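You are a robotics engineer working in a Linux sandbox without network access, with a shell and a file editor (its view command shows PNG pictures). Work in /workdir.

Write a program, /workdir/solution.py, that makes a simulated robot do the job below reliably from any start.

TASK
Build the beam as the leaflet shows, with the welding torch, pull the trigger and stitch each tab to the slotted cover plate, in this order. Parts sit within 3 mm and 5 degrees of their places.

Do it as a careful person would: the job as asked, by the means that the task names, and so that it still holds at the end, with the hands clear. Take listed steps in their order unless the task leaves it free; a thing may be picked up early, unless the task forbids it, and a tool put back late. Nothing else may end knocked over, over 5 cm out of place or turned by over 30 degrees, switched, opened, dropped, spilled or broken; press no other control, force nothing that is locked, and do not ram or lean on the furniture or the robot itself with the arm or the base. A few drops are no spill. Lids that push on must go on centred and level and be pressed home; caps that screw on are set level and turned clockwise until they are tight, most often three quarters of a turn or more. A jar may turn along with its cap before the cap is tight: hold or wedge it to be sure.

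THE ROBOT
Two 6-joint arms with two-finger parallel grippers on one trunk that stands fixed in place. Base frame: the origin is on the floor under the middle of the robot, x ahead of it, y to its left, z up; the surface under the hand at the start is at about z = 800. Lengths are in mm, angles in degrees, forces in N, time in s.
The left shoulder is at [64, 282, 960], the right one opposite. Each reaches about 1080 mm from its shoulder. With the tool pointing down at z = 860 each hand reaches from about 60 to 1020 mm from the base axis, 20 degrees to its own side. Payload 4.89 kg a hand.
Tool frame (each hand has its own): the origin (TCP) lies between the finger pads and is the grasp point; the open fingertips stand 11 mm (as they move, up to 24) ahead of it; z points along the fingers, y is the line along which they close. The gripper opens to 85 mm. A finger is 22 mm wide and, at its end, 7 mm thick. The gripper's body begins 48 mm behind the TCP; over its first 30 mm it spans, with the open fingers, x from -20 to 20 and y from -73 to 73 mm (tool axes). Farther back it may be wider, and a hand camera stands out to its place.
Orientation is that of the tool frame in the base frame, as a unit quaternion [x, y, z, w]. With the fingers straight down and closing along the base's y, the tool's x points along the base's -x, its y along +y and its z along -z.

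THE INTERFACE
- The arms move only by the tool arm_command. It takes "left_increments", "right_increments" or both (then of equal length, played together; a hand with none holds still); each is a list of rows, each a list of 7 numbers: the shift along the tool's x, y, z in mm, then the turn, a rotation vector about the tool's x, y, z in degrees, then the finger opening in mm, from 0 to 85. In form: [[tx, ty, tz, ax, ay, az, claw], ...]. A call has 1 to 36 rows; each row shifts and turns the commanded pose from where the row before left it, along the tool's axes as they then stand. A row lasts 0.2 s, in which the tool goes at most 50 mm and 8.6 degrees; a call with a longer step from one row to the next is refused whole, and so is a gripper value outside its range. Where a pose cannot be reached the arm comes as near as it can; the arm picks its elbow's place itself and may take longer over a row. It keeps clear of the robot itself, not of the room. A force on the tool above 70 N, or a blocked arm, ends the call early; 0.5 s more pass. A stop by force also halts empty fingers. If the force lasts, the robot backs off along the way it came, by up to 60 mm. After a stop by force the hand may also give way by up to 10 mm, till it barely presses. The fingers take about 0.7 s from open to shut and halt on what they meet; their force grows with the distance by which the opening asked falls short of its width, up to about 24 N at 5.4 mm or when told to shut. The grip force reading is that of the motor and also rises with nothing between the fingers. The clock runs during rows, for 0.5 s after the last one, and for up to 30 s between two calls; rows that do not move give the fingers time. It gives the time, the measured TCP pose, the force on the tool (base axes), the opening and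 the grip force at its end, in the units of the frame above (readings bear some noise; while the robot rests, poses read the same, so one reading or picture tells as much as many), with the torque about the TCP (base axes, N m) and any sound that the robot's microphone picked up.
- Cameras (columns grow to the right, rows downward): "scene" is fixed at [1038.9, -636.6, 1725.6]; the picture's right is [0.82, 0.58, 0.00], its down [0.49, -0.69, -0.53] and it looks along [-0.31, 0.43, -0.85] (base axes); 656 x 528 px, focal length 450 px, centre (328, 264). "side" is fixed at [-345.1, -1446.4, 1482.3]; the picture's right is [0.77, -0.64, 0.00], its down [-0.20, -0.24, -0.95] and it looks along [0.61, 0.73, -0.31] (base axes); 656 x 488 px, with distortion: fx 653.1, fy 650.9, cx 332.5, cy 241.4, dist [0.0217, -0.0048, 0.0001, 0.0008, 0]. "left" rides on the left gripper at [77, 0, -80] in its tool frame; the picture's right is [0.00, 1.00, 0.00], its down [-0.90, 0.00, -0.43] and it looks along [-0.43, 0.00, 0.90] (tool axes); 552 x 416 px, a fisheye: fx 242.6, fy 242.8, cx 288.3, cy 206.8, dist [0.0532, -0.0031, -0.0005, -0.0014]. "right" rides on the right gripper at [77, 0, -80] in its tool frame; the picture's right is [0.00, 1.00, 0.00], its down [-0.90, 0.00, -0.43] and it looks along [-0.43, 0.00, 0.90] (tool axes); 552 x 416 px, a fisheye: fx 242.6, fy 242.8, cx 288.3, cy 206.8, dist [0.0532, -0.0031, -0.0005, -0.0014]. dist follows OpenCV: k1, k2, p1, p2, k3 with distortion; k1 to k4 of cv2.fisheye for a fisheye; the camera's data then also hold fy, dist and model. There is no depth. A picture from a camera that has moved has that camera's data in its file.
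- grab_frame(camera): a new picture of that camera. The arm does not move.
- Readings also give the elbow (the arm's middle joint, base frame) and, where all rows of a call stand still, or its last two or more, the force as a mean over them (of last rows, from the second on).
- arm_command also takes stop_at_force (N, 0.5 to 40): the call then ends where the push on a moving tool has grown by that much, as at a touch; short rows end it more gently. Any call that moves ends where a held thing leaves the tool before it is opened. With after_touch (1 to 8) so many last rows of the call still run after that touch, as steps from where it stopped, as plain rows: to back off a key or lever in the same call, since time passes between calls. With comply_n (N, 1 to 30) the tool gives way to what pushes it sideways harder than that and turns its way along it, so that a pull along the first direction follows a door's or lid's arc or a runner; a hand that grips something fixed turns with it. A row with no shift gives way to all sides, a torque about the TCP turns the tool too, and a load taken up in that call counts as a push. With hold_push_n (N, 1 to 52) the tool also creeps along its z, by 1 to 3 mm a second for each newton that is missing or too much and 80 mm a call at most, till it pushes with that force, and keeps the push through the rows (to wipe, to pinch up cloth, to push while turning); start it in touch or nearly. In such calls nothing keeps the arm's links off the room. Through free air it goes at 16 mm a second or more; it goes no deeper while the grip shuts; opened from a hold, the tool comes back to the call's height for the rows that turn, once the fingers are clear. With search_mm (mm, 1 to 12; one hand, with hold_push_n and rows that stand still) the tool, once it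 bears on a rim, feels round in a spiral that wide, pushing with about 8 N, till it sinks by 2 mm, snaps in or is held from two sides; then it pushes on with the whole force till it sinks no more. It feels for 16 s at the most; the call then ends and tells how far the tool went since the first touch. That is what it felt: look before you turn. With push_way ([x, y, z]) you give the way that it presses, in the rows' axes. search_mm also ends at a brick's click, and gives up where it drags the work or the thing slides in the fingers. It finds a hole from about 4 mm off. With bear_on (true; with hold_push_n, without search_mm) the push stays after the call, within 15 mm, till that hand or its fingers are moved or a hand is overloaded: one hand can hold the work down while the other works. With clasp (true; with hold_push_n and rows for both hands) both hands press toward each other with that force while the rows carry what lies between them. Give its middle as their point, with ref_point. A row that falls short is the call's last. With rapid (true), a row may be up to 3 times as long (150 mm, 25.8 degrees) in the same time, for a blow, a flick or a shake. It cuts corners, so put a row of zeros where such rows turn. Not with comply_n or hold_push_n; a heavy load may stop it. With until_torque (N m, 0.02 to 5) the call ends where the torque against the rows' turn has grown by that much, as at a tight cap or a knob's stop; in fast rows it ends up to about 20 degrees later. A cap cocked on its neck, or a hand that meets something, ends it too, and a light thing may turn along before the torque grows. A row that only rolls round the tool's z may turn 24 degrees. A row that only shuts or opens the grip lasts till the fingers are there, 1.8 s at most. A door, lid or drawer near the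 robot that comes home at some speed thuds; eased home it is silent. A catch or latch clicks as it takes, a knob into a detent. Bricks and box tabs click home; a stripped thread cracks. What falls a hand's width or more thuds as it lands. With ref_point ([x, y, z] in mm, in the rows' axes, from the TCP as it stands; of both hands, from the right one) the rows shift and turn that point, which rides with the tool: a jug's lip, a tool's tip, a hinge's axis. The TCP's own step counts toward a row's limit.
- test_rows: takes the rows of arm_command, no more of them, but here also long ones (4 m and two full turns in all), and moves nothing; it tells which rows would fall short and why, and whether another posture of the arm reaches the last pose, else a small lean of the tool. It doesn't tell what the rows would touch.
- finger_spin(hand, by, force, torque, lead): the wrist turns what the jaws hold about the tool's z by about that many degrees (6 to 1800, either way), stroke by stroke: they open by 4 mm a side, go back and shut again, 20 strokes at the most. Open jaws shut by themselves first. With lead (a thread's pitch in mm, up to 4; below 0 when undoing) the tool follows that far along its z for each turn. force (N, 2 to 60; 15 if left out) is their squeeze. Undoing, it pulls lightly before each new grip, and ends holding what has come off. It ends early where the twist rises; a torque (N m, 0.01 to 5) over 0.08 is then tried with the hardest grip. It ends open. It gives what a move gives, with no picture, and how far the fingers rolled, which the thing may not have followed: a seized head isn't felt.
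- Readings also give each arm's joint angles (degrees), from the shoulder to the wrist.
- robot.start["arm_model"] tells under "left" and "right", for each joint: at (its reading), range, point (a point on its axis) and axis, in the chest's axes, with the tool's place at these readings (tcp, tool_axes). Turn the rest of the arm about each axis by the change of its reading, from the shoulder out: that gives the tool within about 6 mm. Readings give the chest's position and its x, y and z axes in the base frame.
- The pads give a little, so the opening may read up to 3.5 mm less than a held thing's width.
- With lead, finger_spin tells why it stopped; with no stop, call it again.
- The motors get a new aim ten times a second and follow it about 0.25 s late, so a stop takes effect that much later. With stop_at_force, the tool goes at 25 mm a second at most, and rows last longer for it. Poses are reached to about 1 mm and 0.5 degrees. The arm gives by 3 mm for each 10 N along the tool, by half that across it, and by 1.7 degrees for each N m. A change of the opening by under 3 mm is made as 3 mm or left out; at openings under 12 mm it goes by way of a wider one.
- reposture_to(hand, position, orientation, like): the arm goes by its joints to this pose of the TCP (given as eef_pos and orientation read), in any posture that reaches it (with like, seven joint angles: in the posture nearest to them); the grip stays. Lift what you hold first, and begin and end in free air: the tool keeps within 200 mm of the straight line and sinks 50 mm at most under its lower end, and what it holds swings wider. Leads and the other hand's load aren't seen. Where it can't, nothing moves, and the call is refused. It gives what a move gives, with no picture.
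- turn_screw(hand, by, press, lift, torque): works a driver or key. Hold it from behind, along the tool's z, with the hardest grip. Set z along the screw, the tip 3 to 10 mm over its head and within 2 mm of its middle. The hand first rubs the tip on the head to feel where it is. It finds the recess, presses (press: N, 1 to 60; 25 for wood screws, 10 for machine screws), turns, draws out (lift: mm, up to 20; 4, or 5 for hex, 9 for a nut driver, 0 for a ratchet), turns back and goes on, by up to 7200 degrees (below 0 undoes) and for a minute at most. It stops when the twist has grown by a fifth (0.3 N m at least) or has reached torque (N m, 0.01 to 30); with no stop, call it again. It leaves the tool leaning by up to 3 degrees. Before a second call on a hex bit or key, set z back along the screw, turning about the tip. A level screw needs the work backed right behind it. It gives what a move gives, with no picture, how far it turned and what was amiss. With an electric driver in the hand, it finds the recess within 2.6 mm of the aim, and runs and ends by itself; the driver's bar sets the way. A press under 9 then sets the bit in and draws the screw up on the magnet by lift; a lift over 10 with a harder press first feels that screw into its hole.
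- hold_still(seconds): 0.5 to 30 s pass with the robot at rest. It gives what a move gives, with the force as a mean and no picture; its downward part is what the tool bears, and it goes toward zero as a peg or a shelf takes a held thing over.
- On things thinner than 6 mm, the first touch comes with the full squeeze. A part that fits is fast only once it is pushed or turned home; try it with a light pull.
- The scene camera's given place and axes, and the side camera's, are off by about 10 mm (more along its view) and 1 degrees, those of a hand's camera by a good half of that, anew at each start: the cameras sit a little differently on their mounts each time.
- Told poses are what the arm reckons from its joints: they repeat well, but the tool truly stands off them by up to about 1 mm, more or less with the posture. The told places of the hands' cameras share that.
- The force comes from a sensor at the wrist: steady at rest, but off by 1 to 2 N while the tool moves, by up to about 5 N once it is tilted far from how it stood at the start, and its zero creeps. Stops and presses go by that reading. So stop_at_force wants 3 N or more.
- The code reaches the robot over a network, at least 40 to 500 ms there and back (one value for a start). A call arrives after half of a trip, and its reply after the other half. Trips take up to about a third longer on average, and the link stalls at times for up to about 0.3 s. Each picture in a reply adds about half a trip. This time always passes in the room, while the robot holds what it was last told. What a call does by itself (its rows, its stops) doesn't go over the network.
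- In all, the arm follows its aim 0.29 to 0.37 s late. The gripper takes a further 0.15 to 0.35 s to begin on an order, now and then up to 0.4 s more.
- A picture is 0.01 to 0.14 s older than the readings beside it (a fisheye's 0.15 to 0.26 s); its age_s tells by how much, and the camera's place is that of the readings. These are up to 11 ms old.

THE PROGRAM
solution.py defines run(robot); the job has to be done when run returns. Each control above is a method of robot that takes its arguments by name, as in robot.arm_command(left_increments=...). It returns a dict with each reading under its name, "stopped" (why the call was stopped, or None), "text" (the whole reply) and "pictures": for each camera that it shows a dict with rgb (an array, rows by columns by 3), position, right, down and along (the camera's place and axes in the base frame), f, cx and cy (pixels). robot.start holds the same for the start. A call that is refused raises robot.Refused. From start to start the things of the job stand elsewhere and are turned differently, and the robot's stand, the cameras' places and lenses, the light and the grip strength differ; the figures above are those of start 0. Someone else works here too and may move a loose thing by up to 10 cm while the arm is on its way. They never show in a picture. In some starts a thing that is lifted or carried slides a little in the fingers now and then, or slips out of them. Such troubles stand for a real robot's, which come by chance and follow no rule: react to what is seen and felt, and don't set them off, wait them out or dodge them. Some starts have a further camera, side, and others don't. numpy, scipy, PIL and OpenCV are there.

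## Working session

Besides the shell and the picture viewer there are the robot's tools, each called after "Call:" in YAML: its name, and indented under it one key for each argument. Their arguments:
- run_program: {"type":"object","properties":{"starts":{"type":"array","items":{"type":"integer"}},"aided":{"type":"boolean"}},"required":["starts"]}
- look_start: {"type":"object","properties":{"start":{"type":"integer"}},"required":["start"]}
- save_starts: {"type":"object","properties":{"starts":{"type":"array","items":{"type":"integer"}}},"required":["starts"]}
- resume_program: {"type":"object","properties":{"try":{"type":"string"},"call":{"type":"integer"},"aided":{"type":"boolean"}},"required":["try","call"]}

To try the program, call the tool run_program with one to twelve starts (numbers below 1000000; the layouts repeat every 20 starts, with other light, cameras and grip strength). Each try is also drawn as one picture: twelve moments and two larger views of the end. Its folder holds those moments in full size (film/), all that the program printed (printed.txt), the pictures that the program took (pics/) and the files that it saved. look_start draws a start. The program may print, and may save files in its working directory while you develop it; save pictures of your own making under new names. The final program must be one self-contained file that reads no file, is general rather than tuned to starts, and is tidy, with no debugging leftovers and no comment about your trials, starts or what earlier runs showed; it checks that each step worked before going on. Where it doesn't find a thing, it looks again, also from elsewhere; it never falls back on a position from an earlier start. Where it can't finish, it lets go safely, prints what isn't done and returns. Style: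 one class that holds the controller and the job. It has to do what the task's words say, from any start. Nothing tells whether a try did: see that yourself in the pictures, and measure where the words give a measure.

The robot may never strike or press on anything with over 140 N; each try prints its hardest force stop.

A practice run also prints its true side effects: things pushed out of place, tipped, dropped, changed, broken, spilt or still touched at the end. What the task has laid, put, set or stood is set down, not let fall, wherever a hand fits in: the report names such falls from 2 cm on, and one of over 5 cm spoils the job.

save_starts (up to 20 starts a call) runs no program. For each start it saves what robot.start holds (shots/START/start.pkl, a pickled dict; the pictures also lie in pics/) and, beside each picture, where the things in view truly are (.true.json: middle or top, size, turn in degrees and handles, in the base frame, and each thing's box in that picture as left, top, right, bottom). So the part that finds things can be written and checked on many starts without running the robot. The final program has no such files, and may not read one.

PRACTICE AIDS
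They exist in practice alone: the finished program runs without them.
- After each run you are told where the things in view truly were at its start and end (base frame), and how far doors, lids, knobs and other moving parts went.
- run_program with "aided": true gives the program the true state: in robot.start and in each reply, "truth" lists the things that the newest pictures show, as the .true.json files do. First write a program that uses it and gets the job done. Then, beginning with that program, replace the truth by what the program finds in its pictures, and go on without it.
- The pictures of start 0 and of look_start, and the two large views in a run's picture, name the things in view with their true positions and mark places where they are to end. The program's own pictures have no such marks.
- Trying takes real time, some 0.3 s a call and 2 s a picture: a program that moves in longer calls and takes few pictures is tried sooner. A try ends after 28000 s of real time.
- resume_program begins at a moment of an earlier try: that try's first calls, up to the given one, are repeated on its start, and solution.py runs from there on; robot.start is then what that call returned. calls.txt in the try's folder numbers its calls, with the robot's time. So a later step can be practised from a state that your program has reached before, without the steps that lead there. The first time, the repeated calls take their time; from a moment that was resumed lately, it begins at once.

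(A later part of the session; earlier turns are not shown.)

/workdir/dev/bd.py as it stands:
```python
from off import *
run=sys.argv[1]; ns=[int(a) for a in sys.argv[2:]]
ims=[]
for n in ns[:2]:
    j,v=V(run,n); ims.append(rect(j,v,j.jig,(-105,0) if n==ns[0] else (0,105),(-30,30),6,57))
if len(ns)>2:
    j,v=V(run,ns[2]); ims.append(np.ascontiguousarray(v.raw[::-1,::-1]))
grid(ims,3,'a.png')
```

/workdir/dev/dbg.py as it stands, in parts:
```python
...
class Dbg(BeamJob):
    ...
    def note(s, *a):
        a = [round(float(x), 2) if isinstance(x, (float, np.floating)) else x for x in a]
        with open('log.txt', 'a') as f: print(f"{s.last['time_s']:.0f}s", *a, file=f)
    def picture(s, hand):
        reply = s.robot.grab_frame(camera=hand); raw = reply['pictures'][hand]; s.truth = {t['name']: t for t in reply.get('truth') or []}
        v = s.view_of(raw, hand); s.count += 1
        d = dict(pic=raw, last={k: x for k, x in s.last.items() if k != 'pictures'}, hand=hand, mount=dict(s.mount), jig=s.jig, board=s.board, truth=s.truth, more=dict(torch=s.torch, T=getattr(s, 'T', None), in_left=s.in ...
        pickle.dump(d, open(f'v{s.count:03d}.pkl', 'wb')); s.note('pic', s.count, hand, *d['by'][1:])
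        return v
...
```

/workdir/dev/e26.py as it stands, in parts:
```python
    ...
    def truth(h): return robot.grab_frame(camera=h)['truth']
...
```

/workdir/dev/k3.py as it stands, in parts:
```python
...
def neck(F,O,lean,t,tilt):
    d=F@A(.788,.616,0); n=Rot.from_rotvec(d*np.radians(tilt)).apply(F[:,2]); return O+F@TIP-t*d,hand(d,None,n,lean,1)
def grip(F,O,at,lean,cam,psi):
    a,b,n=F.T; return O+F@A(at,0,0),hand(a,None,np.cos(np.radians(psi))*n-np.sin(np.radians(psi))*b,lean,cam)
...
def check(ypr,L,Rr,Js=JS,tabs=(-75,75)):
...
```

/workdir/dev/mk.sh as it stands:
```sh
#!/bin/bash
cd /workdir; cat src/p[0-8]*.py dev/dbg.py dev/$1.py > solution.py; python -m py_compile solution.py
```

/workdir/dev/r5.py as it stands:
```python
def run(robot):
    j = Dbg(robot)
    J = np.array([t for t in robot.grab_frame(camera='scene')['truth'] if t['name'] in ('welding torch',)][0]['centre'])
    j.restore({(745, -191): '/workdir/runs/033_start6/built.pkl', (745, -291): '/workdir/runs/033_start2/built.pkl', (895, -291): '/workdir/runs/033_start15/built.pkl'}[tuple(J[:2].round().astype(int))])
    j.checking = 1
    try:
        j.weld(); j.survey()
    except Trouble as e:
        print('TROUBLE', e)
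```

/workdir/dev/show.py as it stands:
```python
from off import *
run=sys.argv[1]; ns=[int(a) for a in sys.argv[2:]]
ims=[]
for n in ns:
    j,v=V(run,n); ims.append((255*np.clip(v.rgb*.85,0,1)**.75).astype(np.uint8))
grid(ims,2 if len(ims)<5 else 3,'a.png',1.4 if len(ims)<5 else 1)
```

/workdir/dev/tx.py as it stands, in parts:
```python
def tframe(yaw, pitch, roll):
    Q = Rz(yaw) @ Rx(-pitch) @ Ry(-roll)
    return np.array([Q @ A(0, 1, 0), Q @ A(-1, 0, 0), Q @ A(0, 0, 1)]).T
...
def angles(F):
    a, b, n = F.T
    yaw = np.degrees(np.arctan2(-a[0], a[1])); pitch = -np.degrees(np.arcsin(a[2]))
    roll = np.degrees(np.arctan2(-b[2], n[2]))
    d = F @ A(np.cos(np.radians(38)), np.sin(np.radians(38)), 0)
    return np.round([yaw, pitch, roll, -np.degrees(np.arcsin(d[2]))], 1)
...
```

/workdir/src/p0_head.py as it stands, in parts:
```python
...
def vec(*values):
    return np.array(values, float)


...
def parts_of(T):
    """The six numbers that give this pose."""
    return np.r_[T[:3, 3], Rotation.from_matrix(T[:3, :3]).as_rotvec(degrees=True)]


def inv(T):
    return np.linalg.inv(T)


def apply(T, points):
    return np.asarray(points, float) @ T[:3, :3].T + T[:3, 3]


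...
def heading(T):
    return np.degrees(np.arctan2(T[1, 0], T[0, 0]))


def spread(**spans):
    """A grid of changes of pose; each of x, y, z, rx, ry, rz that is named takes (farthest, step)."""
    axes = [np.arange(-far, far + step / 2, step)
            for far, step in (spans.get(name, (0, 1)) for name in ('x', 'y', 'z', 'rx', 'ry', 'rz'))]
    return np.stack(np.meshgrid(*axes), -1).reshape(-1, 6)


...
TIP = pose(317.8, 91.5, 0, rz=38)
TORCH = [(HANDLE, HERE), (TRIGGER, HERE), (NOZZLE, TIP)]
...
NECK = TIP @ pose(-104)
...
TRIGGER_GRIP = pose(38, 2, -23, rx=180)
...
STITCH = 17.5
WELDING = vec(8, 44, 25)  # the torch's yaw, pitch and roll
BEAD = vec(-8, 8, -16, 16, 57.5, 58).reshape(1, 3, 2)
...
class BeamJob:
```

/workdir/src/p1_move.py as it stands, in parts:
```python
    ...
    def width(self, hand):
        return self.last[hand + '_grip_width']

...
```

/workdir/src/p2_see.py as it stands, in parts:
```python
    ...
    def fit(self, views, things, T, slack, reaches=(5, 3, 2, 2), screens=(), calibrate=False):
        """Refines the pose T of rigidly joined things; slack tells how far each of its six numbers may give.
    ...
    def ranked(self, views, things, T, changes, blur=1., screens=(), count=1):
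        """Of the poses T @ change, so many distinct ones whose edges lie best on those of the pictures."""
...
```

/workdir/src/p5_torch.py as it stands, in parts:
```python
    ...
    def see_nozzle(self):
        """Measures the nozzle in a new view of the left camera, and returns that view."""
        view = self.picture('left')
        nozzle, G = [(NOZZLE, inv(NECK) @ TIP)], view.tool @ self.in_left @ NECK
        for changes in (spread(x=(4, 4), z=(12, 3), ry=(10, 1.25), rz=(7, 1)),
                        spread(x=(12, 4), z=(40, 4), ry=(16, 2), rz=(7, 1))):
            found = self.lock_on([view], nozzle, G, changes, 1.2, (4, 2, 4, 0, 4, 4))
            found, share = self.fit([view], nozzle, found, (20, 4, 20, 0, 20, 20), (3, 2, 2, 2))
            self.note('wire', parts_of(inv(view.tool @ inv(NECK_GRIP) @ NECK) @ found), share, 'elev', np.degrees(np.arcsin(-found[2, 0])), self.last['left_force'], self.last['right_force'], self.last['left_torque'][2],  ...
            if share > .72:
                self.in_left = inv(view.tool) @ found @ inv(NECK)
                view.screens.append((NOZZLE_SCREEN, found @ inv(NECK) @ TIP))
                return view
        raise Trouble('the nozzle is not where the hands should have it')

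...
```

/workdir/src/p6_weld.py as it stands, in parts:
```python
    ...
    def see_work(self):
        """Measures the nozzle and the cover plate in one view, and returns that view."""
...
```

```bash
cd /workdir; cat runs/040_start2/log.txt | grep -v " pic " | cut -c1-200; cat runs/040_start2/printed.txt | tail
```

```text
421s spot torch 0.97
433s refresh torch [ 0.26 -0.56  0.16] 0.91
456s watch [-2.43 -0.18  0.19 -3.08  2.45  2.41] 0.84
456s    ypr [16.92 -5.51  2.12] H [ 711.7  -307.11  914.41] tip [532.08 -30.76 941.52] trigger [ 0.19  0.04 -0.86] -0.0
466s watch [ 0.17  0.25  0.1   1.41 -0.16  0.37] 0.88
466s    ypr [16.92 -5.34  0.67] H [ 711.68 -306.94  914.35] tip [532.02 -30.75 942.89] trigger [ 0.03  0.03 -1.24] -0.0  nozzle [-0.07  0.82 -0.79] 
469s watch [-0.07  0.02 -0.11 -0.08 -0.07 -0.06] 0.86
469s    ypr [16.96 -5.27  0.76] H [ 711.74 -307.03  914.43] tip [531.89 -30.92 942.42] trigger [ 0.15  0.04 -1.23] -0.0  nozzle [-0.21 -0.31 -0.38] 
482s wire [ 1.07 -0.77  1.04  0.05  0.57 -4.08] 0.95 elev -13.59 [1.8, -1.8, 0.3] [0.5, -0.2, -1.5] -0.59 18.0 85.3
482s watch [ 0.14  0.24  0.81 -2.56  0.8  -0.18] 0.84
482s    ypr [ 14.23 -17.27   1.16] H [ 685.07 -304.75  866.55] tip [521.69 -32.54 959.14] trigger [-0.18 -0.39 -0.29] -0.0  nozzle [ 0.83  0.12 -0.4 ] 
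492s wire [ 1.14 -0.71  1.27 -2.51  0.87 -4.46] 0.93 elev -13.49 [1.7, -2.1, 0.0] [1.1, -0.4, -1.8] -0.63 18.0 85.3
492s watch [-0.05  0.17 -0.22  2.15 -0.24 -0.14] 0.83
492s    ypr [ 13.7  -16.62  -1.2 ] H [ 683.28 -305.58  867.43] tip [522.39 -31.92 960.16] trigger [-0.75  0.2  -1.47] -0.0  nozzle [ 0.07 -0.25 -0.72] 
506s MOVE None ['heard: click'] ['stitch_tabs', 'regrip', 'grip', 'go']
506s regrip 42.1 14.7 [0.2, -0.6, -1.8]
512s wire [ 0.42 -0.49  0.54 -0.24 -0.77 -0.02] 0.97 elev 1.16 [2.4, 3.0, 0.7] [-2.7, -3.4, -10.9] -0.43 15.8 41.0
518s wire [ 0.35 -0.48  0.32 -0.24 -3.87 -0.04] 0.93 elev 14.32 [-1.6, 4.6, 3.7] [1.9, -4.9, -15.0] -0.62 15.8 40.0
518s refresh jig [-0.03  0.13  0.21] 0.9
523s wire [ 0.34 -0.66  0.95 -0.25 -4.76  0.12] 0.91 elev 28.75 [-4.6, 8.9, 2.9] [5.1, -10.2, -14.4] -0.49 15.8 40.7
527s wire [ 0.38 -0.69  1.39 -0.25 -8.26  0.21] 0.91 elev 39.23 [-5.7, 11.6, 1.1] [7.6, -11.5, -13.6] -0.52 15.8 41.0
527s wire [ 0.38 -0.68  1.44 -0.25 -8.23  0.19] 0.87 elev 39.26 [-5.7, 11.6, 1.1] [7.6, -11.5, -13.6] -0.52 15.8 41.0
527s work [-0.15 -0.23 -0.28] 0.94
527s tip [ 86.65   8.07 108.06]
532s wire [ 0.44 -0.58  1.27 -0.22 -9.15 -0.15] 0.93 elev 38.55 [-6.0, 10.6, 0.9] [7.8, -11.4, -11.3] -0.48 15.8 41.8
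532s work [-0.2   0.12  0.08] 0.83
532s tip [76.46  9.35 64.04]
546s wire [  0.48  -0.62   1.36  -0.19 -12.03  -0.65] 0.85 elev 35.99 [-5.5, 9.5, 2.1] [6.5, -9.7, -13.9] -0.57 16.6 42.1
546s work [ 0.49 -0.02 -0.01] 0.97
546s tip [105.77   5.89  78.95]
546s covered 75.0 [0.6  0.76 0.99 1.07 1.12 1.84]
552s wire [  0.55  -0.61   1.31  -0.21 -11.86  -0.41] 0.91 elev 35.92 [-5.3, 8.6, 2.7] [7.1, -9.5, -13.1] -0.5 16.6 42.1
552s work [-0.04 -0.31 -0.15] 0.89
552s tip [24.65  9.01 63.17]
565s wire [  0.56  -0.54   1.43  -0.22 -12.89  -0.33] 0.9 elev 35.11 [-4.4, 7.5, 3.6] [7.5, -9.6, -15.1] -0.62 15.8 42.1
565s work [-0.35 -0.07  0.03] 0.99
565s tip [53.77  5.68 77.36]
565s covered 25.0 [0.88 0.95 1.07 1.12 1.18 1.78]
571s wire [  0.58  -0.59   1.67  -0.21 -12.41  -0.4 ] 0.91 elev 35.52 [-4.9, 7.8, 3.6] [7.7, -7.7, -13.9] -0.59 16.6 42.1
571s work [ 0.77  0.12 -0.06] 0.84
571s tip [-25.82   8.11  62.59]
584s wire [  0.68  -0.59   1.63  -0.23 -13.46  -0.26] 0.89 elev 34.6 [-4.5, 5.4, 5.0] [6.8, -5.5, -16.3] -0.58 15.8 42.1
584s work [-0.32  0.25  0.09] 0.99
584s tip [ 3.87  5.67 76.65]
584s covered -25.0 [0.84 0.86 1.01 1.08 1.12 1.73]
590s wire [  0.7   -0.51   1.94  -0.21 -14.15  -0.45] 0.93 elev 33.69 [-5.9, 7.2, 4.5] [7.7, -5.2, -15.3] -0.56 15.8 40.0
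590s work [ 0.38 -0.16  0.22] 0.8
590s tip [-74.12   9.39  64.41]
604s wire [  0.65  -0.54   2.32  -0.22 -14.79  -0.37] 0.9 elev 33.33 [-4.4, 5.3, 5.4] [8.0, -5.2, -17.4] -0.62 15.8 40.0
604s work [-0.15 -0.13  0.13] 0.98
604s tip [-45.79   5.65  77.15]
604s covered -75.0 [0.06 0.08 0.1  0.41 0.46 1.12]
607s wire [  0.64  -0.55   2.46  -0.2  -14.52  -0.53] 0.94 elev 33.66 [-4.9, 6.7, 5.4] [8.4, -5.7, -16.4] -0.62 16.6 40.0
607s work [-0.09 -0.19 -0.05] 0.9
607s tip [-74.86   8.54  62.65]
620s wire [  0.65  -0.53   2.59  -0.2  -15.52  -0.54] 0.95 elev 32.81 [-4.3, 4.5, 6.1] [6.6, -5.1, -17.4] -0.6 15.8 40.0
620s work [0.24 0.28 0.17] 0.95
620s tip [-46.78   5.77  76.41]
620s covered -75.0 [0.06 0.07 0.09 0.38 0.44 1.16]
638s MOVE None ['heard: click'] ['hand_back', 'regrip', 'grip', 'go']
638s wire [ 1.15 -1.85 -2.64  0.3  -2.23 -2.73] 0.71 elev -16.18 [3.1, -2.3, -5.6] [-1.4, 0.2, -0.7] -0.51 17.6 85.3
    for start in self.ranked(views, things, T, changes, blur, count=30):
                 ~~~~~~~~~~~^^^^^^^^^^^^^^^^^^^^^^^^^^^^^^^^^^^^^^^^^^^
  File "solution.py", line 475, in ranked
    step = self.sample(soft, pixels + blur * normals) - self.sample(soft, pixels - blur * normals)
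           ~~~~~~~~~~~^^^^^^^^^^^^^^^^^^^^^^^^^^^^^^^
  File "solution.py", line 399, in sample
    return cv2.remap(image, pixels[..., 0], pixels[..., 1], cv2.INTER_LINEAR, borderMode=cv2.BORDER_REPLICATE)
           ~~~~~~~~~^^^^^^^^^^^^^^^^^^^^^^^^^^^^^^^^^^^^^^^^^^^^^^^^^^^^^^^^^^^^^^^^^^^^^^^^^^^^^^^^^^^^^^^^^^
cv2.error: OpenCV(4.12.0) /io/opencv/modules/imgproc/src/imgwarp.cpp:1713: error: (-215:Assertion failed) dst.cols < SHRT_MAX && dst.rows < SHRT_MAX && src.cols < SHRT_MAX && src.rows < SHRT_MAX in function 'remap'
```

```bash
cd /workdir/dev; cat > k5.py <<'E'
from k3 import *
def g2(F,O):
    P,R=grip(F,O,38,0,1,0); return P+23*R[:,2],R
def n2(F,O,lean):
    P,R=neck(F,O,lean,104,0); return P-5*R[:,2],R
JS=[A(685,-185,0),A(735,-135,0),A(585,-135,0),A(585,-35,0),A(685,15,0)]
for ypr in ((8,44,25),(10,52,15),(20,52,15),(10,55,10),(20,55,10),(30,55,10),(10,56,16),(20,56,16),(20,60,10),(10,60,15)):
    print(ypr,angles(tframe(*ypr))[3],angles(tframe(ypr[0],ypr[1],-5))[3],'H',-tframe(*ypr)@TIP)
    for lean in (10,):
        w,a,b=check(ypr,lambda F,O:n2(F,O,lean),g2,JS,(-75,103))
        print('  neck',lean,w,a[3:6],b[3:6],a[9:],b[9:])
E
time python k5.py
```

```text
(8, 44, 25) 47.3 30.6 H [ 110. -185.  249.]
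  neck 10 {'extl': 755, 'extr': 732, 'zl': 902, 'zr': 902, 'gap': 49, 'leaf': 127, 'err': 0} [144.  63. -20.] [168.  80.   5.] [113. 124.  59.] [157. 138.  96.]
(10, 52, 15) 46.0 36.0 H [ 117. -155.  265.]
  neck 10 {'extl': 754, 'extr': 799, 'zl': 902, 'zr': 902, 'gap': 50, 'leaf': 121, 'err': 0} [144.  51. -25.] [166.  66.   4.] [ 80. 137.  64.] [142. 143. 108.]
(20, 52, 15) 46.0 36.0 H [ 143. -133.  265.]
  neck 10 {'extl': 740, 'extr': 792, 'zl': 902, 'zr': 902, 'gap': 39, 'leaf': 95, 'err': 0} [151.  55. -14.] [173.  74.  13.] [ 96. 132.  53.] [151. 143.  92.]
(10, 55, 10) 45.0 37.9 H [ 118. -147.  269.]
  neck 10 {'extl': 760, 'extr': 831, 'zl': 902, 'zr': 902, 'gap': -30, 'leaf': 92, 'err': 126} [142.  45. -31.] [163.  59.   2.] [ 48. 142.  69.] [133. 146. 116.]
(20, 55, 10) 45.0 37.9 H [ 142. -125.  269.]
  neck 10 {'extl': 742, 'extr': 819, 'zl': 902, 'zr': 902, 'gap': 36, 'leaf': 88, 'err': 25} [151.  49. -18.] [171.  66.  12.] [ 70. 138.  56.] [145. 146. 100.]
(30, 55, 10) 45.0 37.9 H [161. -98. 269.]
  neck 10 {'extl': 726, 'extr': 811, 'zl': 902, 'zr': 902, 'gap': 27, 'leaf': 69, 'err': 0} [157.  54.  -6.] [178.  74.  20.] [ 93. 132.  46.] [154. 145.  83.]
(10, 56, 16) 48.4 38.6 H [ 113. -136.  277.]
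  neck 10 {'extl': 741, 'extr': 810, 'zl': 902, 'zr': 902, 'gap': 50, 'leaf': 123, 'err': 0} [151.  47. -24.] [172.  64.   6.] [ 72. 141.  63.] [145. 147. 110.]
(20, 56, 16) 48.4 38.6 H [ 135. -114.  277.]
  neck 10 {'extl': 726, 'extr': 797, 'zl': 902, 'zr': 902, 'gap': 36, 'leaf': 99, 'err': 0} [158.  52. -12.] [179.  72.  15.] [ 94. 135.  51.] [155. 147.  93.]
(20, 60, 10) 47.4 41.0 H [ 134. -102.  282.]
  neck 10 {'extl': 729, 'extr': 833, 'zl': 902, 'zr': 902, 'gap': -44, 'leaf': 77, 'err': 111} [159.  44. -17.] [179.  63.  13.] [ 58. 143.  56.] [147. 150. 105.]
(10, 60, 15) 49.7 41.0 H [ 111. -117.  286.]
  neck 10 {'extl': 734, 'extr': 830, 'zl': 902, 'zr': 902, 'gap': -33, 'leaf': 99, 'err': 104} [156.  42. -25.] [176.  60.   7.] [ 50. 146.  63.] [143. 151. 116.]
real	0m2.212s
user	0m2.205s
sys	0m0.135s
```

```bash
cd /workdir; python - <<'E'
s=open('src/p0_head.py').read()
s=s.replace("vec(8, 44, 25)","vec(15, 55, 10)")
open('src/p0_head.py','w').write(s)
s=open('src/p5_torch.py').read()
s=s.replace("spread(x=(12, 4), z=(40, 4), ry=(16, 2), rz=(7, 1))","spread(x=(8, 4), z=(36, 4), ry=(16, 2), rz=(7, 1))")
open('src/p5_torch.py','w').write(s)
s=open('dev/dbg.py').read()
s+='''    def see_work(s):
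        v = BeamJob.see_work(s)
        if 'torch trigger' in s.truth or 'welding torch' in s.truth: s.note('  truth', *[(k, s.truth[k]['centre']) for k in ('welding torch', 'gas nozzle') if k in s.truth], 'noz err', vec(*s.truth['gas nozzle']['centre']) - apply(v.tool @ s.in_left @ TIP, (-31.5, 0, 0)) if 'gas nozzle' in s.truth else '')
        return v
'''
open('dev/dbg.py','w').write(s)
E
grep " pic " runs/040_start2/log.txt | cut -c1-60 | paste - - - | tail -6; cd dev; python show.py 040 17 19 21 23 26 24; cd ..; dev/mk.sh r5
```

```text
512s pic 10 left weld stitch_tabs see_nozzle	518s pic 11 left weld stitch_tabs see_nozzle	523s pic 12 left weld stitch_tabs see_nozzle
527s pic 13 left weld stitch_tabs see_nozzle	527s pic 14 left stitch_tabs see_work see_nozzle	532s pic 15 left stitch see_work see_nozzle
546s pic 16 left stitch see_work see_nozzle	552s pic 17 left stitch see_work see_nozzle	565s pic 18 left stitch see_work see_nozzle
571s pic 19 left stitch see_work see_nozzle	584s pic 20 left stitch see_work see_nozzle	590s pic 21 left stitch see_work see_nozzle
604s pic 22 left stitch see_work see_nozzle	607s pic 23 left stitch see_work see_nozzle	620s pic 24 left stitch see_work see_nozzle
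638s pic 25 left regrip watch_hanging see_nozzle		Traceback (most recent call last):
  File "/workdir/dev/show.py", line 5, in <module>
    j,v=V(run,n); ims.append((255*np.clip(v.rgb*.85,0,1)**.75).astype(np.uint8))
        ~^^^^^^^
  File "/workdir/dev/off.py", line 30, in V
    d=pickle.load(open(glob.glob(f'/workdir/runs/{run}*')[0]+f'/v{n:03d}.pkl','rb'))
                  ~~~~^^^^^^^^^^^^^^^^^^^^^^^^^^^^^^^^^^^^^^^^^^^^^^^^^^^^^^^^^^^^^
FileNotFoundError: [Errno 2] No such file or directory: '/workdir/runs/040_start2/v026.pkl'
```

View /workdir/pics/a.png

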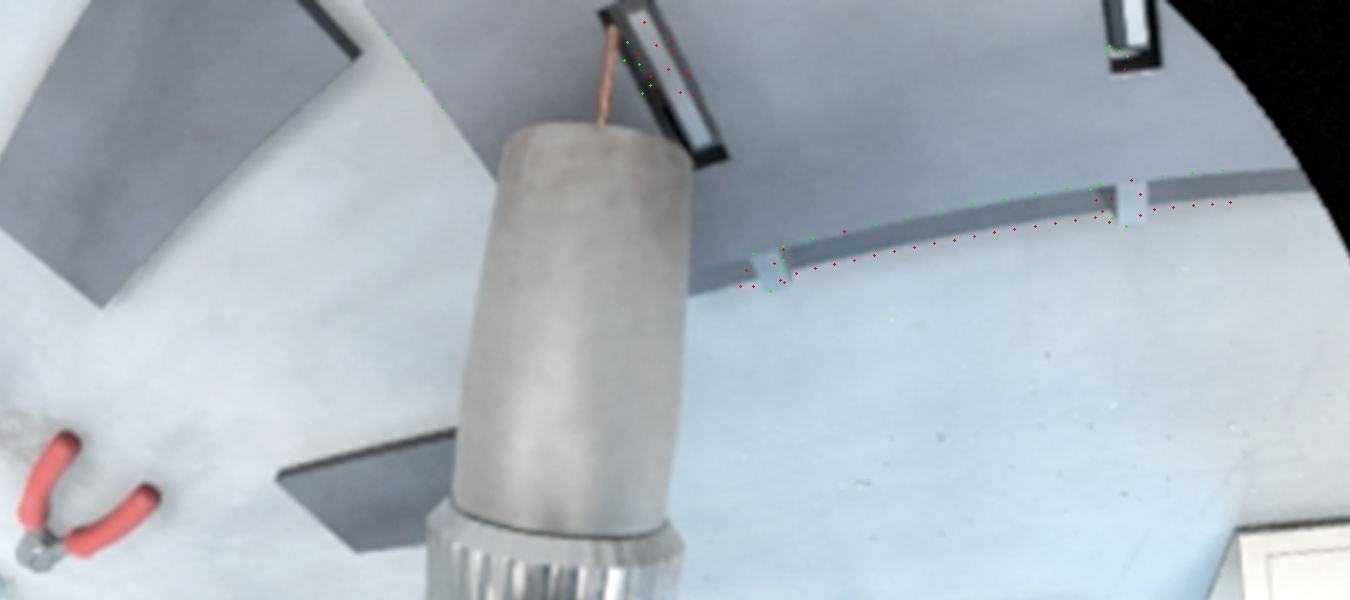

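Call:
resume_program:
  try: "033_start2"
  call: 212
  aided: true

```text
start 2: the program ran to its end; ended at 698 s after 128 calls; force stops 0; side effects: none; picture: runs/041_start2/film.png
truly, at the start (base frame, mm): long notched rail middle [601.0, 245.0, 829.0], turned 1.0 degrees; long notched rail middle [602.0, 205.0, 829.0], turned 1.0 degrees; short cross rib middle [522.0, 134.0, 831.0], turned -89.0 degrees; short cross rib middle [576.0, 135.0, 831.0], turned -89.0 degrees; short cross rib middle [630.0, 135.0, 831.0], turned -89.0 degrees; short cross rib middle [684.0, 136.0, 831.0], turned -89.0 degrees; slotted cover plate middle [604.0, 39.0, 827.0], turned 1.0 degrees; welding torch middle [745.0, -291.0, 814.0], turned -144.0 degrees; beam parts board middle [603.0, 133.0, 812.0], turned -89.0 degrees; welding magnet middle [555.0, 326.0, 808.0], turned 10.0 degrees; trigger mode dial middle [730.0, 445.0, 1068.0], turned to 0.0 degrees (shut 0.0, open 70.0); steel test coupon middle [550.0, -335.0, 803.0], turned -86.0 degrees; beam jig middle [585.0, -135.0, 813.0], turned -90.0 degrees; steel test coupon middle [695.0, -348.0, 803.0], turned -95.0 degrees; torch trigger middle [761.0, -368.0, 815.0], slid to -0.0 (shut 0.0, open 4.0); gas nozzle middle [720.0, -117.0, 813.0], turned -144.0 degrees
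truly, at the end (base frame, mm): long notched rail middle [565.0, -135.0, 832.0], turned -90.0 degrees; long notched rail middle [605.0, -135.0, 832.0], turned -90.0 degrees; short cross rib middle [586.0, -210.0, 834.0], turned 1.0 degrees; short cross rib middle [585.0, -160.0, 834.0], turned 0.0 degrees; short cross rib middle [586.0, -110.0, 834.0], turned 0.0 degrees; short cross rib middle [586.0, -60.0, 834.0], turned 0.0 degrees; slotted cover plate middle [586.0, -136.0, 855.0], turned -90.0 degrees; welding torch middle [743.0, -292.0, 814.0], turned -144.0 degrees; beam jig middle [585.0, -135.0, 813.0], turned -90.0 degrees; gas nozzle middle [717.0, -118.0, 813.0], turned -144.0 degrees; beam parts board middle [603.0, 133.0, 812.0], turned -89.0 degrees; steel test coupon middle [550.0, -335.0, 803.0], turned -86.0 degrees; steel test coupon middle [695.0, -348.0, 803.0], turned -95.0 degrees; leaflet middle [865.0, 110.0, 933.0], turned -90.0 degrees; wire brush middle [545.0, -600.0, 820.0], turned 93.0 degrees; torch trigger middle [760.0, -368.0, 815.0], slid to -0.0 (shut 0.0, open 4.0)
truly, parts that move: trigger mode dial turns from 0 (shut) to 70 (open) degrees: 0 at the start, 0 to 0 on the way, 0 at the end; torch trigger slides from 0 (shut) to 4 (open) mm: -0 at the start, -0 to 4 on the way, -0 at the end; gas test button slides from 0 (shut) to 4 (open) mm: -0 at the start, -0 to -0 on the way, -0 at the end; current dial turns from 0 (shut) to 200 (open) degrees: 100 at the start, 100 to 100 on the way, 100 at the end
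```

```bash
cd /workdir; cat runs/041_start2/log.txt | grep -v " pic " | cut -c1-200 | tail -n +15; cat runs/041_start2/printed.txt | tail
```

```text
513s MOVE None ['heard: click'] ['stitch_tabs', 'regrip', 'grip', 'go']
513s regrip 40.3 16.0 [1.5, -0.9, -1.2]
518s wire [ 0.64 -0.42 -0.73 -0.58 -2.3   0.01] 0.86 elev -0.28 [0.9, 4.3, 1.7] [-1.6, -5.6, -12.3] -0.52 15.8 40.0
523s wire [ 0.62 -0.58 -0.75 -0.58 -3.78  0.04] 0.9 elev 13.96 [-1.7, 7.3, 2.8] [1.2, -8.4, -13.9] -0.62 15.8 40.0
523s refresh jig [0.03 0.3  0.2 ] 0.89
528s wire [ 0.81 -0.63 -0.02 -0.59 -3.72  0.3 ] 0.93 elev 28.95 [-5.6, 12.9, 0.3] [7.1, -14.0, -11.0] -0.57 15.8 40.3
532s wire [ 0.76 -0.62  0.04 -0.59 -5.23  0.35] 0.96 elev 40.61 [-6.2, 13.5, -1.7] [9.1, -14.6, -9.2] -0.5 15.8 40.3
532s wire [ 0.8  -0.63  0.17 -0.59 -5.01  0.4 ] 0.93 elev 40.77 [-6.2, 13.5, -1.7] [9.1, -14.6, -9.2] -0.5 15.8 40.3
532s work [-0.   -0.59 -0.31] 0.94
532s tip [ 85.35   5.03 100.14]
532s   truth ('welding torch', [660.0, -151.0, 1059.0]) ('gas nozzle', [604.0, -59.0, 920.0]) noz err [ 0.69 -0.68 -0.71]
537s wire [ 0.82 -0.57 -0.19 -0.59 -5.46  0.35] 0.96 elev 40.49 [-5.7, 13.7, -2.2] [8.9, -14.6, -7.1] -0.59 15.8 40.3
537s work [0.22 0.3  0.03] 0.93
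537s tip [75.24  8.49 62.94]
537s   truth ('welding torch', [657.0, -161.0, 1022.0]) ('gas nozzle', [600.0, -70.0, 883.0]) noz err [ 0.48 -1.57 -0.4 ]
550s wire [ 0.87 -0.66  0.28 -0.55 -9.76 -0.24] 0.92 elev 37.0 [-5.8, 12.2, -3.1] [8.7, -14.8, -8.0] -0.6 16.6 40.3
550s work [-0.02 -0.28  0.01] 0.95
550s tip [110.16   5.85  80.46]
550s   truth ('welding torch', [660.0, -131.0, 1036.0]) ('gas nozzle', [603.0, -37.0, 898.0]) noz err [ 0.05 -1.52 -1.42]
550s covered 75.0 [0.44 0.65 0.81 1.01 1.04 1.79]
557s wire [ 1.02 -0.58  0.49 -0.55 -9.54 -0.3 ] 0.94 elev 37.25 [-6.5, 12.1, -1.8] [9.0, -12.9, -8.3] -0.57 15.8 40.3
557s work [-0.88  0.15 -0.14] 0.87
557s tip [25.57  8.98 62.75]
557s   truth ('welding torch', [657.0, -215.0, 1019.0]) ('gas nozzle', [600.0, -122.0, 881.0]) noz err [ 0.39 -1.18 -0.82]
571s wire [  1.24  -0.65   0.69  -0.52 -10.68  -0.66] 0.93 elev 36.51 [-7.2, 13.0, -3.1] [10.4, -14.5, -8.2] -0.61 16.6 40.0
571s work [-0.1  -0.27  0.05] 0.9
571s tip [55.08  5.34 76.06]
571s   truth ('welding torch', [660.0, -187.0, 1031.0]) ('gas nozzle', [604.0, -93.0, 894.0]) noz err [ 0.42 -1.04 -0.8 ]
571s covered 25.0 [0.91 1.02 1.07 1.09 1.16 1.59]
577s wire [  1.45  -0.61   0.58  -0.55 -10.66  -0.35] 0.93 elev 36.27 [-7.2, 12.9, -2.6] [10.5, -14.0, -7.3] -0.62 16.6 40.0
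577s work [-0.18 -0.11 -0.16] 0.82
577s tip [-25.08   8.95  63.5 ]
577s   truth ('welding torch', [658.0, -267.0, 1019.0]) ('gas nozzle', [600.0, -173.0, 881.0]) noz err [ 0.08 -0.75 -1.14]
590s wire [  1.65  -0.66   1.19  -0.52 -11.33  -0.73] 0.92 elev 35.89 [-7.1, 13.3, -3.8] [10.7, -14.5, -7.0] -0.68 16.6 40.0
590s work [1.11 0.09 0.2 ] 0.96
590s tip [ 4.34  4.58 76.36]
590s   truth ('welding torch', [662.0, -238.0, 1031.0]) ('gas nozzle', [605.0, -143.0, 894.0]) noz err [ 0.69 -0.86 -0.82]
590s covered -25.0 [0.58 0.72 0.8  0.91 1.02 1.59]
596s wire [  1.88  -0.57   1.03  -0.52 -11.46  -0.7 ] 0.9 elev 35.72 [-8.2, 13.0, -4.3] [12.7, -13.2, -5.5] -0.65 16.6 40.0
596s work [ 0.15 -0.02  0.04] 0.75
596s tip [-75.52   8.71  63.38]
596s   truth ('welding torch', [658.0, -317.0, 1018.0]) ('gas nozzle', [600.0, -223.0, 881.0]) noz err [-0.16 -1.12 -0.77]
610s wire [  2.48  -0.61   1.94  -0.5  -11.87  -0.97] 0.91 elev 35.55 [-7.9, 12.2, -3.9] [11.3, -13.4, -7.7] -0.7 16.6 40.0
610s work [-0.05 -0.24  0.35] 1.0
610s tip [-44.6    5.77  75.91]
610s   truth ('welding torch', [661.0, -288.0, 1030.0]) ('gas nozzle', [604.0, -193.0, 893.0]) noz err [ 0.42 -1.7  -1.23]
610s covered -75.0 [0.68 0.88 0.96 0.98 1.04 1.43]
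626s wire [ 2.67 -0.95  1.67  0.12  0.87 -4.85] 0.96 elev -13.62 [1.8, -0.8, -3.9] [1.3, -0.2, -1.4] -0.54 18.0 85.3
626s watch [ 0.01  0.27 -0.13 -3.25 -0.11 -0.23] 0.78
626s    ypr [ 13.57 -18.26   0.88] H [ 682.47 -303.39  864.33] tip [522.61 -31.06 962.58] trigger [ 0.09 -0.45  2.13] -0.0  nozzle [ 0.14 -0.09 -1.18] 
637s wire [ 2.66 -0.95  1.76 -3.12  1.18 -5.06] 0.96 elev -13.46 [1.9, -0.7, -4.6] [2.1, -0.4, -2.2] -0.51 18.4 85.0
637s watch [ 0.18  0.22  1.04 -1.45  1.02 -0.16] 0.88
637s    ypr [ 13.4  -18.04   2.71] H [ 681.94 -304.5   867.26] tip [522.66 -30.44 961.56] trigger [-0.68  0.15  0.21] -0.0  nozzle [-0.05  0.04 -0.76] 
649s regrip 35.6 23.8 [1.5, -0.8, -2.3]
662s watch [0.89 0.83 1.37 1.65 0.67 1.46] 0.87
662s    ypr [12.41 -3.66 -2.03] H [ 684.81 -313.58  925.78] tip [527.39 -23.69 949.27] trigger [-0.84  0.29 -0.37] -0.0
673s laid [-0.19 -0.82 -0.81 -1.36 -0.45 -1.44] [0.5, 0.1, -5.5]
```

```bash
cd /workdir; python - <<'E'
s=open('src/p0_head.py').read()
s=s.replace("vec(15, 55, 10)","vec(15, 55, 22)")
open('src/p0_head.py','w').write(s)
s=open('dev/dbg.py').read()
s+='''    def see_nozzle(s):
        v = BeamJob.see_nozzle(s)
        if getattr(s, 'both', 0) and s.width('right') < 60:
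            r = s.picture('right'); w = SimpleNamespace(**vars(v)); w.screens = v.screens[:-1]
            things = [(m, inv(NECK) @ at) for m, at in TORCH[::2]]; G0 = v.tool @ s.in_left @ NECK
            G = s.ranked([r], things, G0, spread(rx=(30, 1), ry=(2, 1), rz=(1, .5)), 2.5)[0]
            G, sh = s.fit([w, r], things, G, (8,) * 6, (5, 4, 3, 2, 2)); T = G @ inv(NECK); s.in_left = inv(v.tool) @ T
            a, b, n = T[:3, :3].T
            s.note('   BOTH ypr', vec(heading(T) - 90, -np.degrees(np.arcsin(a[2])), np.degrees(np.arctan2(-b[2], n[2]))), sh, 'in right', parts_of(TRIGGER_GRIP @ inv(r.tool) @ T))
        return v
'''
open('dev/dbg.py','w').write(s)
s=open('dev/r5.py').read()
s=s.replace("j.checking = 1","j.checking = 0; j.both = 1")
open('dev/r5.py','w').write(s)
E
dev/mk.sh r5; cd dev; grep " pic " ../runs/041_start2/log.txt | tail -3;  python bd.py 041 29 30 31; cp ../pics/a.png ../pics/b.png
```

```text
687s pic 29 left survey look_at look_from
690s pic 30 left survey look_at look_from
694s pic 31 left <module> run survey
```

Call:
resume_program:
  try: "033_start2"
  call: 212
  aided: true

```text
start 2: the program ran to its end; ended at 1011 s after 283 calls; force stops 0; side effects: none; picture: runs/042_start2/film.png
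truly, at the start (base frame, mm): long notched rail middle [601.0, 245.0, 829.0], turned 1.0 degrees; long notched rail middle [602.0, 205.0, 829.0], turned 1.0 degrees; short cross rib middle [522.0, 134.0, 831.0], turned -89.0 degrees; short cross rib middle [576.0, 135.0, 831.0], turned -89.0 degrees; short cross rib middle [630.0, 135.0, 831.0], turned -89.0 degrees; short cross rib middle [684.0, 136.0, 831.0], turned -89.0 degrees; slotted cover plate middle [604.0, 39.0, 827.0], turned 1.0 degrees; welding torch middle [745.0, -291.0, 814.0], turned -144.0 degrees; beam parts board middle [603.0, 133.0, 812.0], turned -89.0 degrees; welding magnet middle [555.0, 326.0, 808.0], turned 10.0 degrees; trigger mode dial middle [730.0, 445.0, 1068.0], turned to 0.0 degrees (shut 0.0, open 70.0); steel test coupon middle [550.0, -335.0, 803.0], turned -86.0 degrees; beam jig middle [585.0, -135.0, 813.0], turned -90.0 degrees; steel test coupon middle [695.0, -348.0, 803.0], turned -95.0 degrees; torch trigger middle [761.0, -368.0, 815.0], slid to -0.0 (shut 0.0, open 4.0); gas nozzle middle [720.0, -117.0, 813.0], turned -144.0 degrees
truly, at the end (base frame, mm): long notched rail middle [565.0, -135.0, 832.0], turned -90.0 degrees; long notched rail middle [605.0, -135.0, 832.0], turned -90.0 degrees; short cross rib middle [586.0, -210.0, 834.0], turned 0.0 degrees; short cross rib middle [586.0, -160.0, 834.0], turned 0.0 degrees; short cross rib middle [586.0, -110.0, 834.0], turned 0.0 degrees; short cross rib middle [586.0, -61.0, 835.0], turned 0.0 degrees; slotted cover plate middle [587.0, -136.0, 855.0], turned -90.0 degrees; welding torch middle [742.0, -293.0, 814.0], turned -144.0 degrees; beam jig middle [585.0, -135.0, 813.0], turned -90.0 degrees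; gas nozzle middle [717.0, -119.0, 813.0], turned -144.0 degrees; beam parts board middle [603.0, 133.0, 812.0], turned -89.0 degrees; steel test coupon middle [550.0, -335.0, 803.0], turned -86.0 degrees; steel test coupon middle [695.0, -348.0, 803.0], turned -95.0 degrees; torch trigger middle [759.0, -369.0, 815.0], slid to -0.0 (shut 0.0, open 4.0); leaflet middle [865.0, 110.0, 933.0], turned -90.0 degrees; flat steel plate middle [857.0, -292.0, 803.0], turned -82.0 degrees
truly, parts that move: trigger mode dial turns from 0 (shut) to 70 (open) degrees: 0 at the start, 0 to 0 on the way, 0 at the end; torch trigger slides from 0 (shut) to 4 (open) mm: -0 at the start, -0 to 4.1 on the way, -0 at the end; gas test button slides from 0 (shut) to 4 (open) mm: -0 at the start, -0 to -0 on the way, -0 at the end
Stitching was broken off: the torch lays no bead.
Stitching was broken off: the torch lays no bead.
Stitching was broken off: the torch lays no bead.
```

```bash
cd /workdir; cat runs/042_start2/log.txt | grep -E "wire|BOTH|covered|MOVE|regrip |SHORT" | grep -v " pic " | cut -c1-200 | tail -n +3; cat runs/042_start2/printed.txt | tail; grep " pic " runs/042_start2/log.txt | tail -3
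```

```text
505s MOVE None ['heard: click'] ['stitch_tabs', 'regrip', 'grip', 'go']
505s regrip 41.8 17.9 [0.4, 0.3, -1.2]
511s wire [ 0.61 -0.4  -0.31  2.9  -0.47 -0.16] 0.9 elev 3.66 [3.1, 2.7, 1.4] [-4.3, -3.9, -12.3] -0.53 15.8 40.0
511s    BOTH ypr [18.36 -2.46  9.18] 0.77 in right [ 0.2  -0.96 -5.37 -3.78 -3.06 -0.33]
516s wire [ 0.56 -0.49 -0.22 -4.89 -2.61 -0.2 ] 0.93 elev 18.76 [0.3, 6.3, 3.7] [-0.2, -7.2, -14.8] -0.43 15.8 39.6
516s    BOTH ypr [17.26 15.17 10.4 ] 0.78 in right [-0.03 -0.01 -6.29  0.37 -3.59 -0.68]
521s wire [ 0.62 -0.66  0.27 -1.83 -4.83 -0.01] 0.96 elev 33.26 [-4.4, 10.2, 1.6] [5.4, -12.0, -13.2] -0.44 15.8 40.0
521s    BOTH ypr [17.07 32.54 13.16] 0.77 in right [ 0.25 -0.73 -8.59  1.95 -4.66 -0.22]
525s wire [ 0.63 -0.67  1.02 -0.73 -6.43  0.25] 0.9 elev 45.62 [-6.1, 11.6, -1.2] [8.0, -14.3, -10.2] -0.36 15.8 40.7
525s    BOTH ypr [17.21 49.82 16.64] 0.78 in right [  0.74   0.15 -10.67   2.96  -5.51  -0.29]
525s wire [ 0.61 -0.67  1.12 -0.34 -6.36  0.26] 0.89 elev 45.69 [-6.1, 11.6, -1.2] [8.0, -14.3, -10.2] -0.36 15.8 40.7
525s    BOTH ypr [17.08 50.52 15.02] 0.75 in right [ 0.67 -0.5  -9.06  4.67 -4.82 -0.08]
532s wire [ 0.67 -0.72  0.71  1.44 -7.95  0.33] 0.88 elev 44.14 [-6.2, 12.8, -2.7] [7.2, -14.3, -7.9] -0.46 15.8 40.7
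532s    BOTH ypr [16.94 50.51 12.9 ] 0.75 in right [  0.65   0.09 -11.31   7.1   -4.92   0.01]
546s wire [  0.82  -0.71   1.04   3.34 -10.21   0.04] 0.9 elev 42.35 [-6.6, 12.6, -4.6] [7.1, -13.8, -7.5] -0.42 16.6 42.8
546s    BOTH ypr [16.3  51.23  9.23] 0.79 in right [  0.58   1.12 -10.64  11.44  -3.93  -0.29]
546s covered 75.0 [0.74 0.78 0.83 1.09 1.18 1.95]
552s wire [ 0.98 -0.63  0.89  7.1  -8.54  0.41] 0.91 elev 43.67 [-7.2, 10.9, -3.2] [8.6, -11.8, -7.8] -0.38 15.8 40.7
552s    BOTH ypr [15.97 51.99 10.36] 0.72 in right [ 0.56  0.35 -9.94 10.4  -3.05 -0.1 ]
566s wire [ 1.15 -0.76  1.63  6.98 -7.26  0.38] 0.93 elev 44.81 [-7.3, 12.8, -5.1] [10.6, -14.6, -6.8] -0.52 16.6 40.0
566s    BOTH ypr [15.88 52.01 11.72] 0.75 in right [  0.48  -0.85 -10.49   9.16  -2.94  -0.06]
566s covered 25.0 [0.46 0.52 0.54 0.54 0.56 1.1 ]
573s wire [ 1.29 -0.59  1.34  5.96 -7.49  0.14] 0.9 elev 44.69 [-8.2, 12.9, -4.7] [10.7, -13.2, -6.3] -0.54 15.8 40.0
573s    BOTH ypr [15.43 53.1  10.  ] 0.78 in right [ 0.58 -0.88 -8.67 11.38 -1.95 -0.12]
587s wire [ 1.8  -0.77  2.31  8.26 -7.08  0.5 ] 0.94 elev 44.94 [-8.2, 12.4, -5.2] [10.3, -14.1, -6.0] -0.46 15.8 40.0
587s    BOTH ypr [15.99 51.93 12.93] 0.8 in right [  0.36  -0.34 -11.42   7.84  -3.27  -0.29]
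587s covered -25.0 [0.4  0.42 0.44 0.46 0.48 1.06]
590s wire [ 1.91 -0.66  2.23  4.89 -7.07 -0.03] 0.93 elev 45.13 [-9.3, 13.5, -6.7] [12.3, -14.2, -4.8] -0.5 16.6 40.0
590s    BOTH ypr [15.14 52.47 12.49] 0.8 in right [ 0.15 -0.48 -9.91  8.97 -2.64 -0.31]
604s wire [ 2.96 -0.85  3.06  6.11 -7.14 -0.  ] 0.9 elev 44.93 [-9.5, 13.8, -6.6] [12.5, -15.4, -5.9] -0.45 16.6 40.0
604s    BOTH ypr [15.16 52.42 12.63] 0.76 in right [  0.38  -0.39 -10.76   8.82  -2.69  -0.32]
604s covered -25.0 [0.41 0.44 0.46 0.46 0.49 1.12]
621s wire [ 4.15 -1.29  2.69  6.47  0.11 -5.14] 0.92 elev -13.71 [1.1, -1.6, -5.1] [1.7, -0.7, -2.1] -0.6 18.4 85.0
633s wire [ 4.1  -1.22  2.39 15.12 -0.23 -5.42] 0.91 elev -13.74 [1.3, -1.6, -5.0] [1.2, -0.8, -1.4] -0.56 18.4 85.0
644s regrip 35.6 24.0 [2.2, -0.1, -2.2]
684s wire [ 1.05 -0.76  0.96 -0.1   0.66 -3.47] 0.95 elev -13.51 [2.6, -1.7, -4.8] [0.6, -1.1, -1.8] -0.57 17.6 85.3
689s wire [ 1.21 -0.67  1.26 -2.19  0.9  -4.44] 0.93 elev -13.52 [2.1, -1.7, -5.5] [1.4, -0.6, -1.2] -0.58 18.0 85.3
703s MOVE None ['heard: click'] ['stitch_tabs', 'regrip', 'grip', 'go']
703s regrip 42.5 13.5 [-0.6, 0.6, -1.5]
708s wire [ 0.43 -0.46  0.35  1.25 -1.02 -0.16] 0.92 elev 2.83 [2.3, 4.1, 1.7] [-2.4, -4.2, -12.1] -0.51 15.8 41.0
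708s    BOTH ypr [17.86  0.36  3.63] 0.8 in right [ 0.25 -0.16  1.05  2.03 -0.18 -0.71]
713s wire [ 0.45 -0.64  0.63  1.38 -1.18  0.2 ] 0.9 elev 20.47 [-1.2, 9.5, 4.5] [1.4, -10.0, -14.6] -0.45 15.8 40.7
713s    BOTH ypr [16.61 18.61  8.84] 0.78 in right [ 0.27 -0.02  0.61  2.11 -0.26 -0.67]
718s wire [ 0.53 -0.72  1.5   1.53 -7.16 -0.3 ] 0.92 elev 31.09 [-4.6, 11.8, 3.0] [6.0, -13.5, -12.7] -0.62 16.6 41.8
718s    BOTH ypr [15.42 37.53  3.32] 0.78 in right [ 0.46  0.45 -2.4  13.47  0.34 -0.37]
724s wire [ 0.53 -0.69  2.21 11.07 -9.15  0.04] 0.91 elev 43.95 [-6.0, 12.6, 0.3] [8.7, -14.6, -13.1] -0.51 16.6 41.8
724s    BOTH ypr [13.8  54.85  7.12] 0.8 in right [ 0.13  2.91 -5.89 15.59 -0.49 -1.06]
724s wire [ 0.56 -0.67  2.08 12.6  -9.3   0.18] 0.9 elev 43.82 [-6.0, 12.6, 0.3] [8.7, -14.6, -13.1] -0.51 16.6 41.8
724s    BOTH ypr [13.79 54.86  7.05] 0.8 in right [ 0.12  2.96 -5.92 15.66 -0.48 -1.07]
732s wire [  1.89  -0.62   5.32  12.6  -10.71   0.86] 0.95 elev 42.02 [-4.5, 9.6, 1.3] [8.2, -10.6, -14.2] -0.54 15.8 42.1
732s    BOTH ypr [15.26 54.64  4.6 ] 0.84 in right [ 0.34  2.41 -6.18 17.01 -0.75 -0.41]
735s wire [  1.88  -0.6    5.3   13.34 -10.88   0.95] 0.92 elev 42.03 [-5.4, 10.8, 1.9] [8.0, -11.0, -13.1] -0.54 15.8 42.1
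735s    BOTH ypr [15.35 55.    3.8 ] 0.83 in right [ 0.44  2.18 -5.63 17.74 -0.4  -0.28]
749s wire [  2.    -0.68   5.59  14.03 -10.57   0.99] 0.9 elev 42.29 [-6.4, 12.0, -0.6] [8.7, -12.8, -12.2] -0.53 15.8 42.1
749s    BOTH ypr [15.09 55.15  4.33] 0.79 in right [ 0.39  2.28 -6.32 17.42 -0.28 -0.28]
749s covered -25.0 [0.41 0.44 0.45 0.46 0.48 1.1 ]
752s wire [  1.97  -0.59   5.42  14.01 -10.91   0.61] 0.91 elev 42.13 [-5.8, 13.2, -1.4] [8.3, -12.5, -10.8] -0.58 15.8 42.1
752s    BOTH ypr [14.8  55.91  3.05] 0.81 in right [ 0.6   2.01 -4.8  19.07  0.53 -0.31]
766s wire [  2.17  -0.75   5.93  15.77 -10.79   0.82] 0.9 elev 42.12 [-6.8, 12.0, -2.7] [10.4, -14.3, -9.7] -0.59 16.6 40.0
766s    BOTH ypr [14.56 55.62  4.35] 0.83 in right [ 0.38  2.69 -5.63 17.91  0.49 -0.33]
766s covered -25.0 [0.39 0.43 0.44 0.45 0.48 1.07]
784s wire [ 2.67 -1.11  5.43 15.22 -0.82 -4.18] 0.93 elev -14.54 [2.5, -1.5, -5.1] [0.1, -0.7, -1.8] -0.53 18.0 85.3
792s wire [ 2.78 -1.08  5.96 21.94 -0.4  -4.62] 0.93 elev -13.87 [1.1, -0.9, -4.3] [0.7, -0.5, -1.4] -0.58 18.0 85.3
805s regrip 35.6 24.1 [0.1, -1.0, -0.8]
844s wire [ 1.57 -0.68  0.08  0.44  0.16 -5.56] 0.95 elev -13.97 [1.1, -2.3, -5.0] [0.8, -1.4, -1.4] -0.62 18.4 85.3
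850s wire [ 1.35 -0.69 -0.6  -1.87 -0.35 -5.51] 0.91 elev -14.71 [1.6, -2.1, -4.7] [0.8, -1.0, -1.6] -0.56 18.4 85.3
863s MOVE None ['heard: click'] ['stitch_tabs', 'regrip', 'grip', 'go']
863s regrip 41.0 13.2 [0.7, -0.4, -1.7]
868s wire [ 0.64 -0.43 -0.69 -1.67 -2.07 -0.44] 0.89 elev 1.79 [0.4, 6.8, 3.9] [-2.0, -8.6, -14.1] -0.54 16.6 40.3
868s    BOTH ypr [17.77  0.59  1.92] 0.79 in right [ 0.02  0.09  0.21  3.78 -0.21 -0.46]
874s wire [ 0.64 -0.53 -0.66  3.12 -2.81 -0.1 ] 0.94 elev 19.03 [-2.8, 9.4, 3.8] [3.3, -11.1, -15.2] -0.52 15.8 40.3
874s    BOTH ypr [16.1  20.32  4.74] 0.89 in right [-0.08  0.77  2.95  6.52  1.27 -0.81]
879s wire [ 0.7  -0.65  0.29  6.24 -7.49 -0.36] 0.98 elev 31.04 [-4.5, 11.8, 2.6] [4.4, -13.8, -13.9] -0.51 16.6 40.3
879s    BOTH ypr [14.77 39.75  0.75] 0.8 in right [ 0.1   1.18 -0.72 16.27  2.4  -0.87]
883s wire [ 0.76 -0.71  1.15 15.02 -7.72  0.33] 0.9 elev 44.92 [-6.4, 12.8, 1.7] [8.1, -14.7, -13.2] -0.43 16.6 40.0
883s    BOTH ypr [12.95 57.57  6.69] 0.82 in right [ 0.01  2.48 -3.48 16.79  2.13 -0.74]
883s wire [ 0.75 -0.72  1.19 15.24 -7.69  0.35] 0.89 elev 44.94 [-6.4, 12.8, 1.7] [8.1, -14.7, -13.2] -0.43 16.6 40.0
883s    BOTH ypr [12.93 57.54  6.57] 0.8 in right [-0.05  2.6  -3.69 16.92  2.11 -0.76]
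891s wire [ 0.81 -0.62  1.14 15.3  -8.03  0.75] 0.89 elev 44.71 [-6.4, 10.6, 1.7] [8.9, -12.4, -13.2] -0.47 16.6 40.0
891s    BOTH ypr [13.09 57.72  5.85] 0.81 in right [-0.41  2.67 -4.32 17.4   2.37 -0.59]
905s wire [ 0.91 -0.67  1.29 15.82 -8.21  1.09] 0.89 elev 44.29 [-5.9, 11.3, -0.3] [8.7, -13.4, -12.2] -0.44 15.8 40.0
905s    BOTH ypr [13.68 58.26  5.37] 0.76 in right [-0.11  2.33 -4.18 17.39  2.82 -0.15]
905s covered -25.0 [0.38 0.41 0.44 0.45 0.48 1.  ]
909s wire [ 0.91 -0.58  0.93 16.   -8.51  0.99] 0.94 elev 44.1 [-6.1, 11.2, 1.1] [8.2, -11.8, -13.4] -0.51 15.8 40.0
909s    BOTH ypr [13.61 59.96  1.44] 0.8 in right [ 0.21  0.55 -1.39 21.42  4.37  0.17]
923s wire [ 1.03 -0.63  1.49 20.15 -8.4   1.69] 0.9 elev 43.94 [-6.1, 11.7, -0.9] [8.4, -13.7, -11.4] -0.51 15.8 40.0
923s    BOTH ypr [14.16 59.75  2.27] 0.78 in right [ 0.15  1.53 -2.64 20.09  4.23  0.35]
923s covered -25.0 [0.37 0.41 0.43 0.45 0.48 0.95]
940s wire [ 2.07 -0.87  1.38 19.68  0.41 -4.7 ] 0.95 elev -13.08 [2.8, -0.5, -4.0] [-1.8, -1.0, -3.0] -0.44 18.0 85.3
948s wire [ 2.03 -0.88  1.34 22.72  0.18 -5.05] 0.98 elev -13.34 [1.5, -1.3, -4.0] [-0.2, -0.5, -0.9] -0.59 18.0 85.3
962s regrip 35.6 24.4 [0.4, -1.2, -1.3]
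Stitching was broken off: the torch lays no bead.
Stitching was broken off: the torch lays no bead.
Stitching was broken off: the torch lays no bead.
1000s pic 106 left survey look_at look_from
1002s pic 107 left survey look_at look_from
1006s pic 108 left <module> run survey
```

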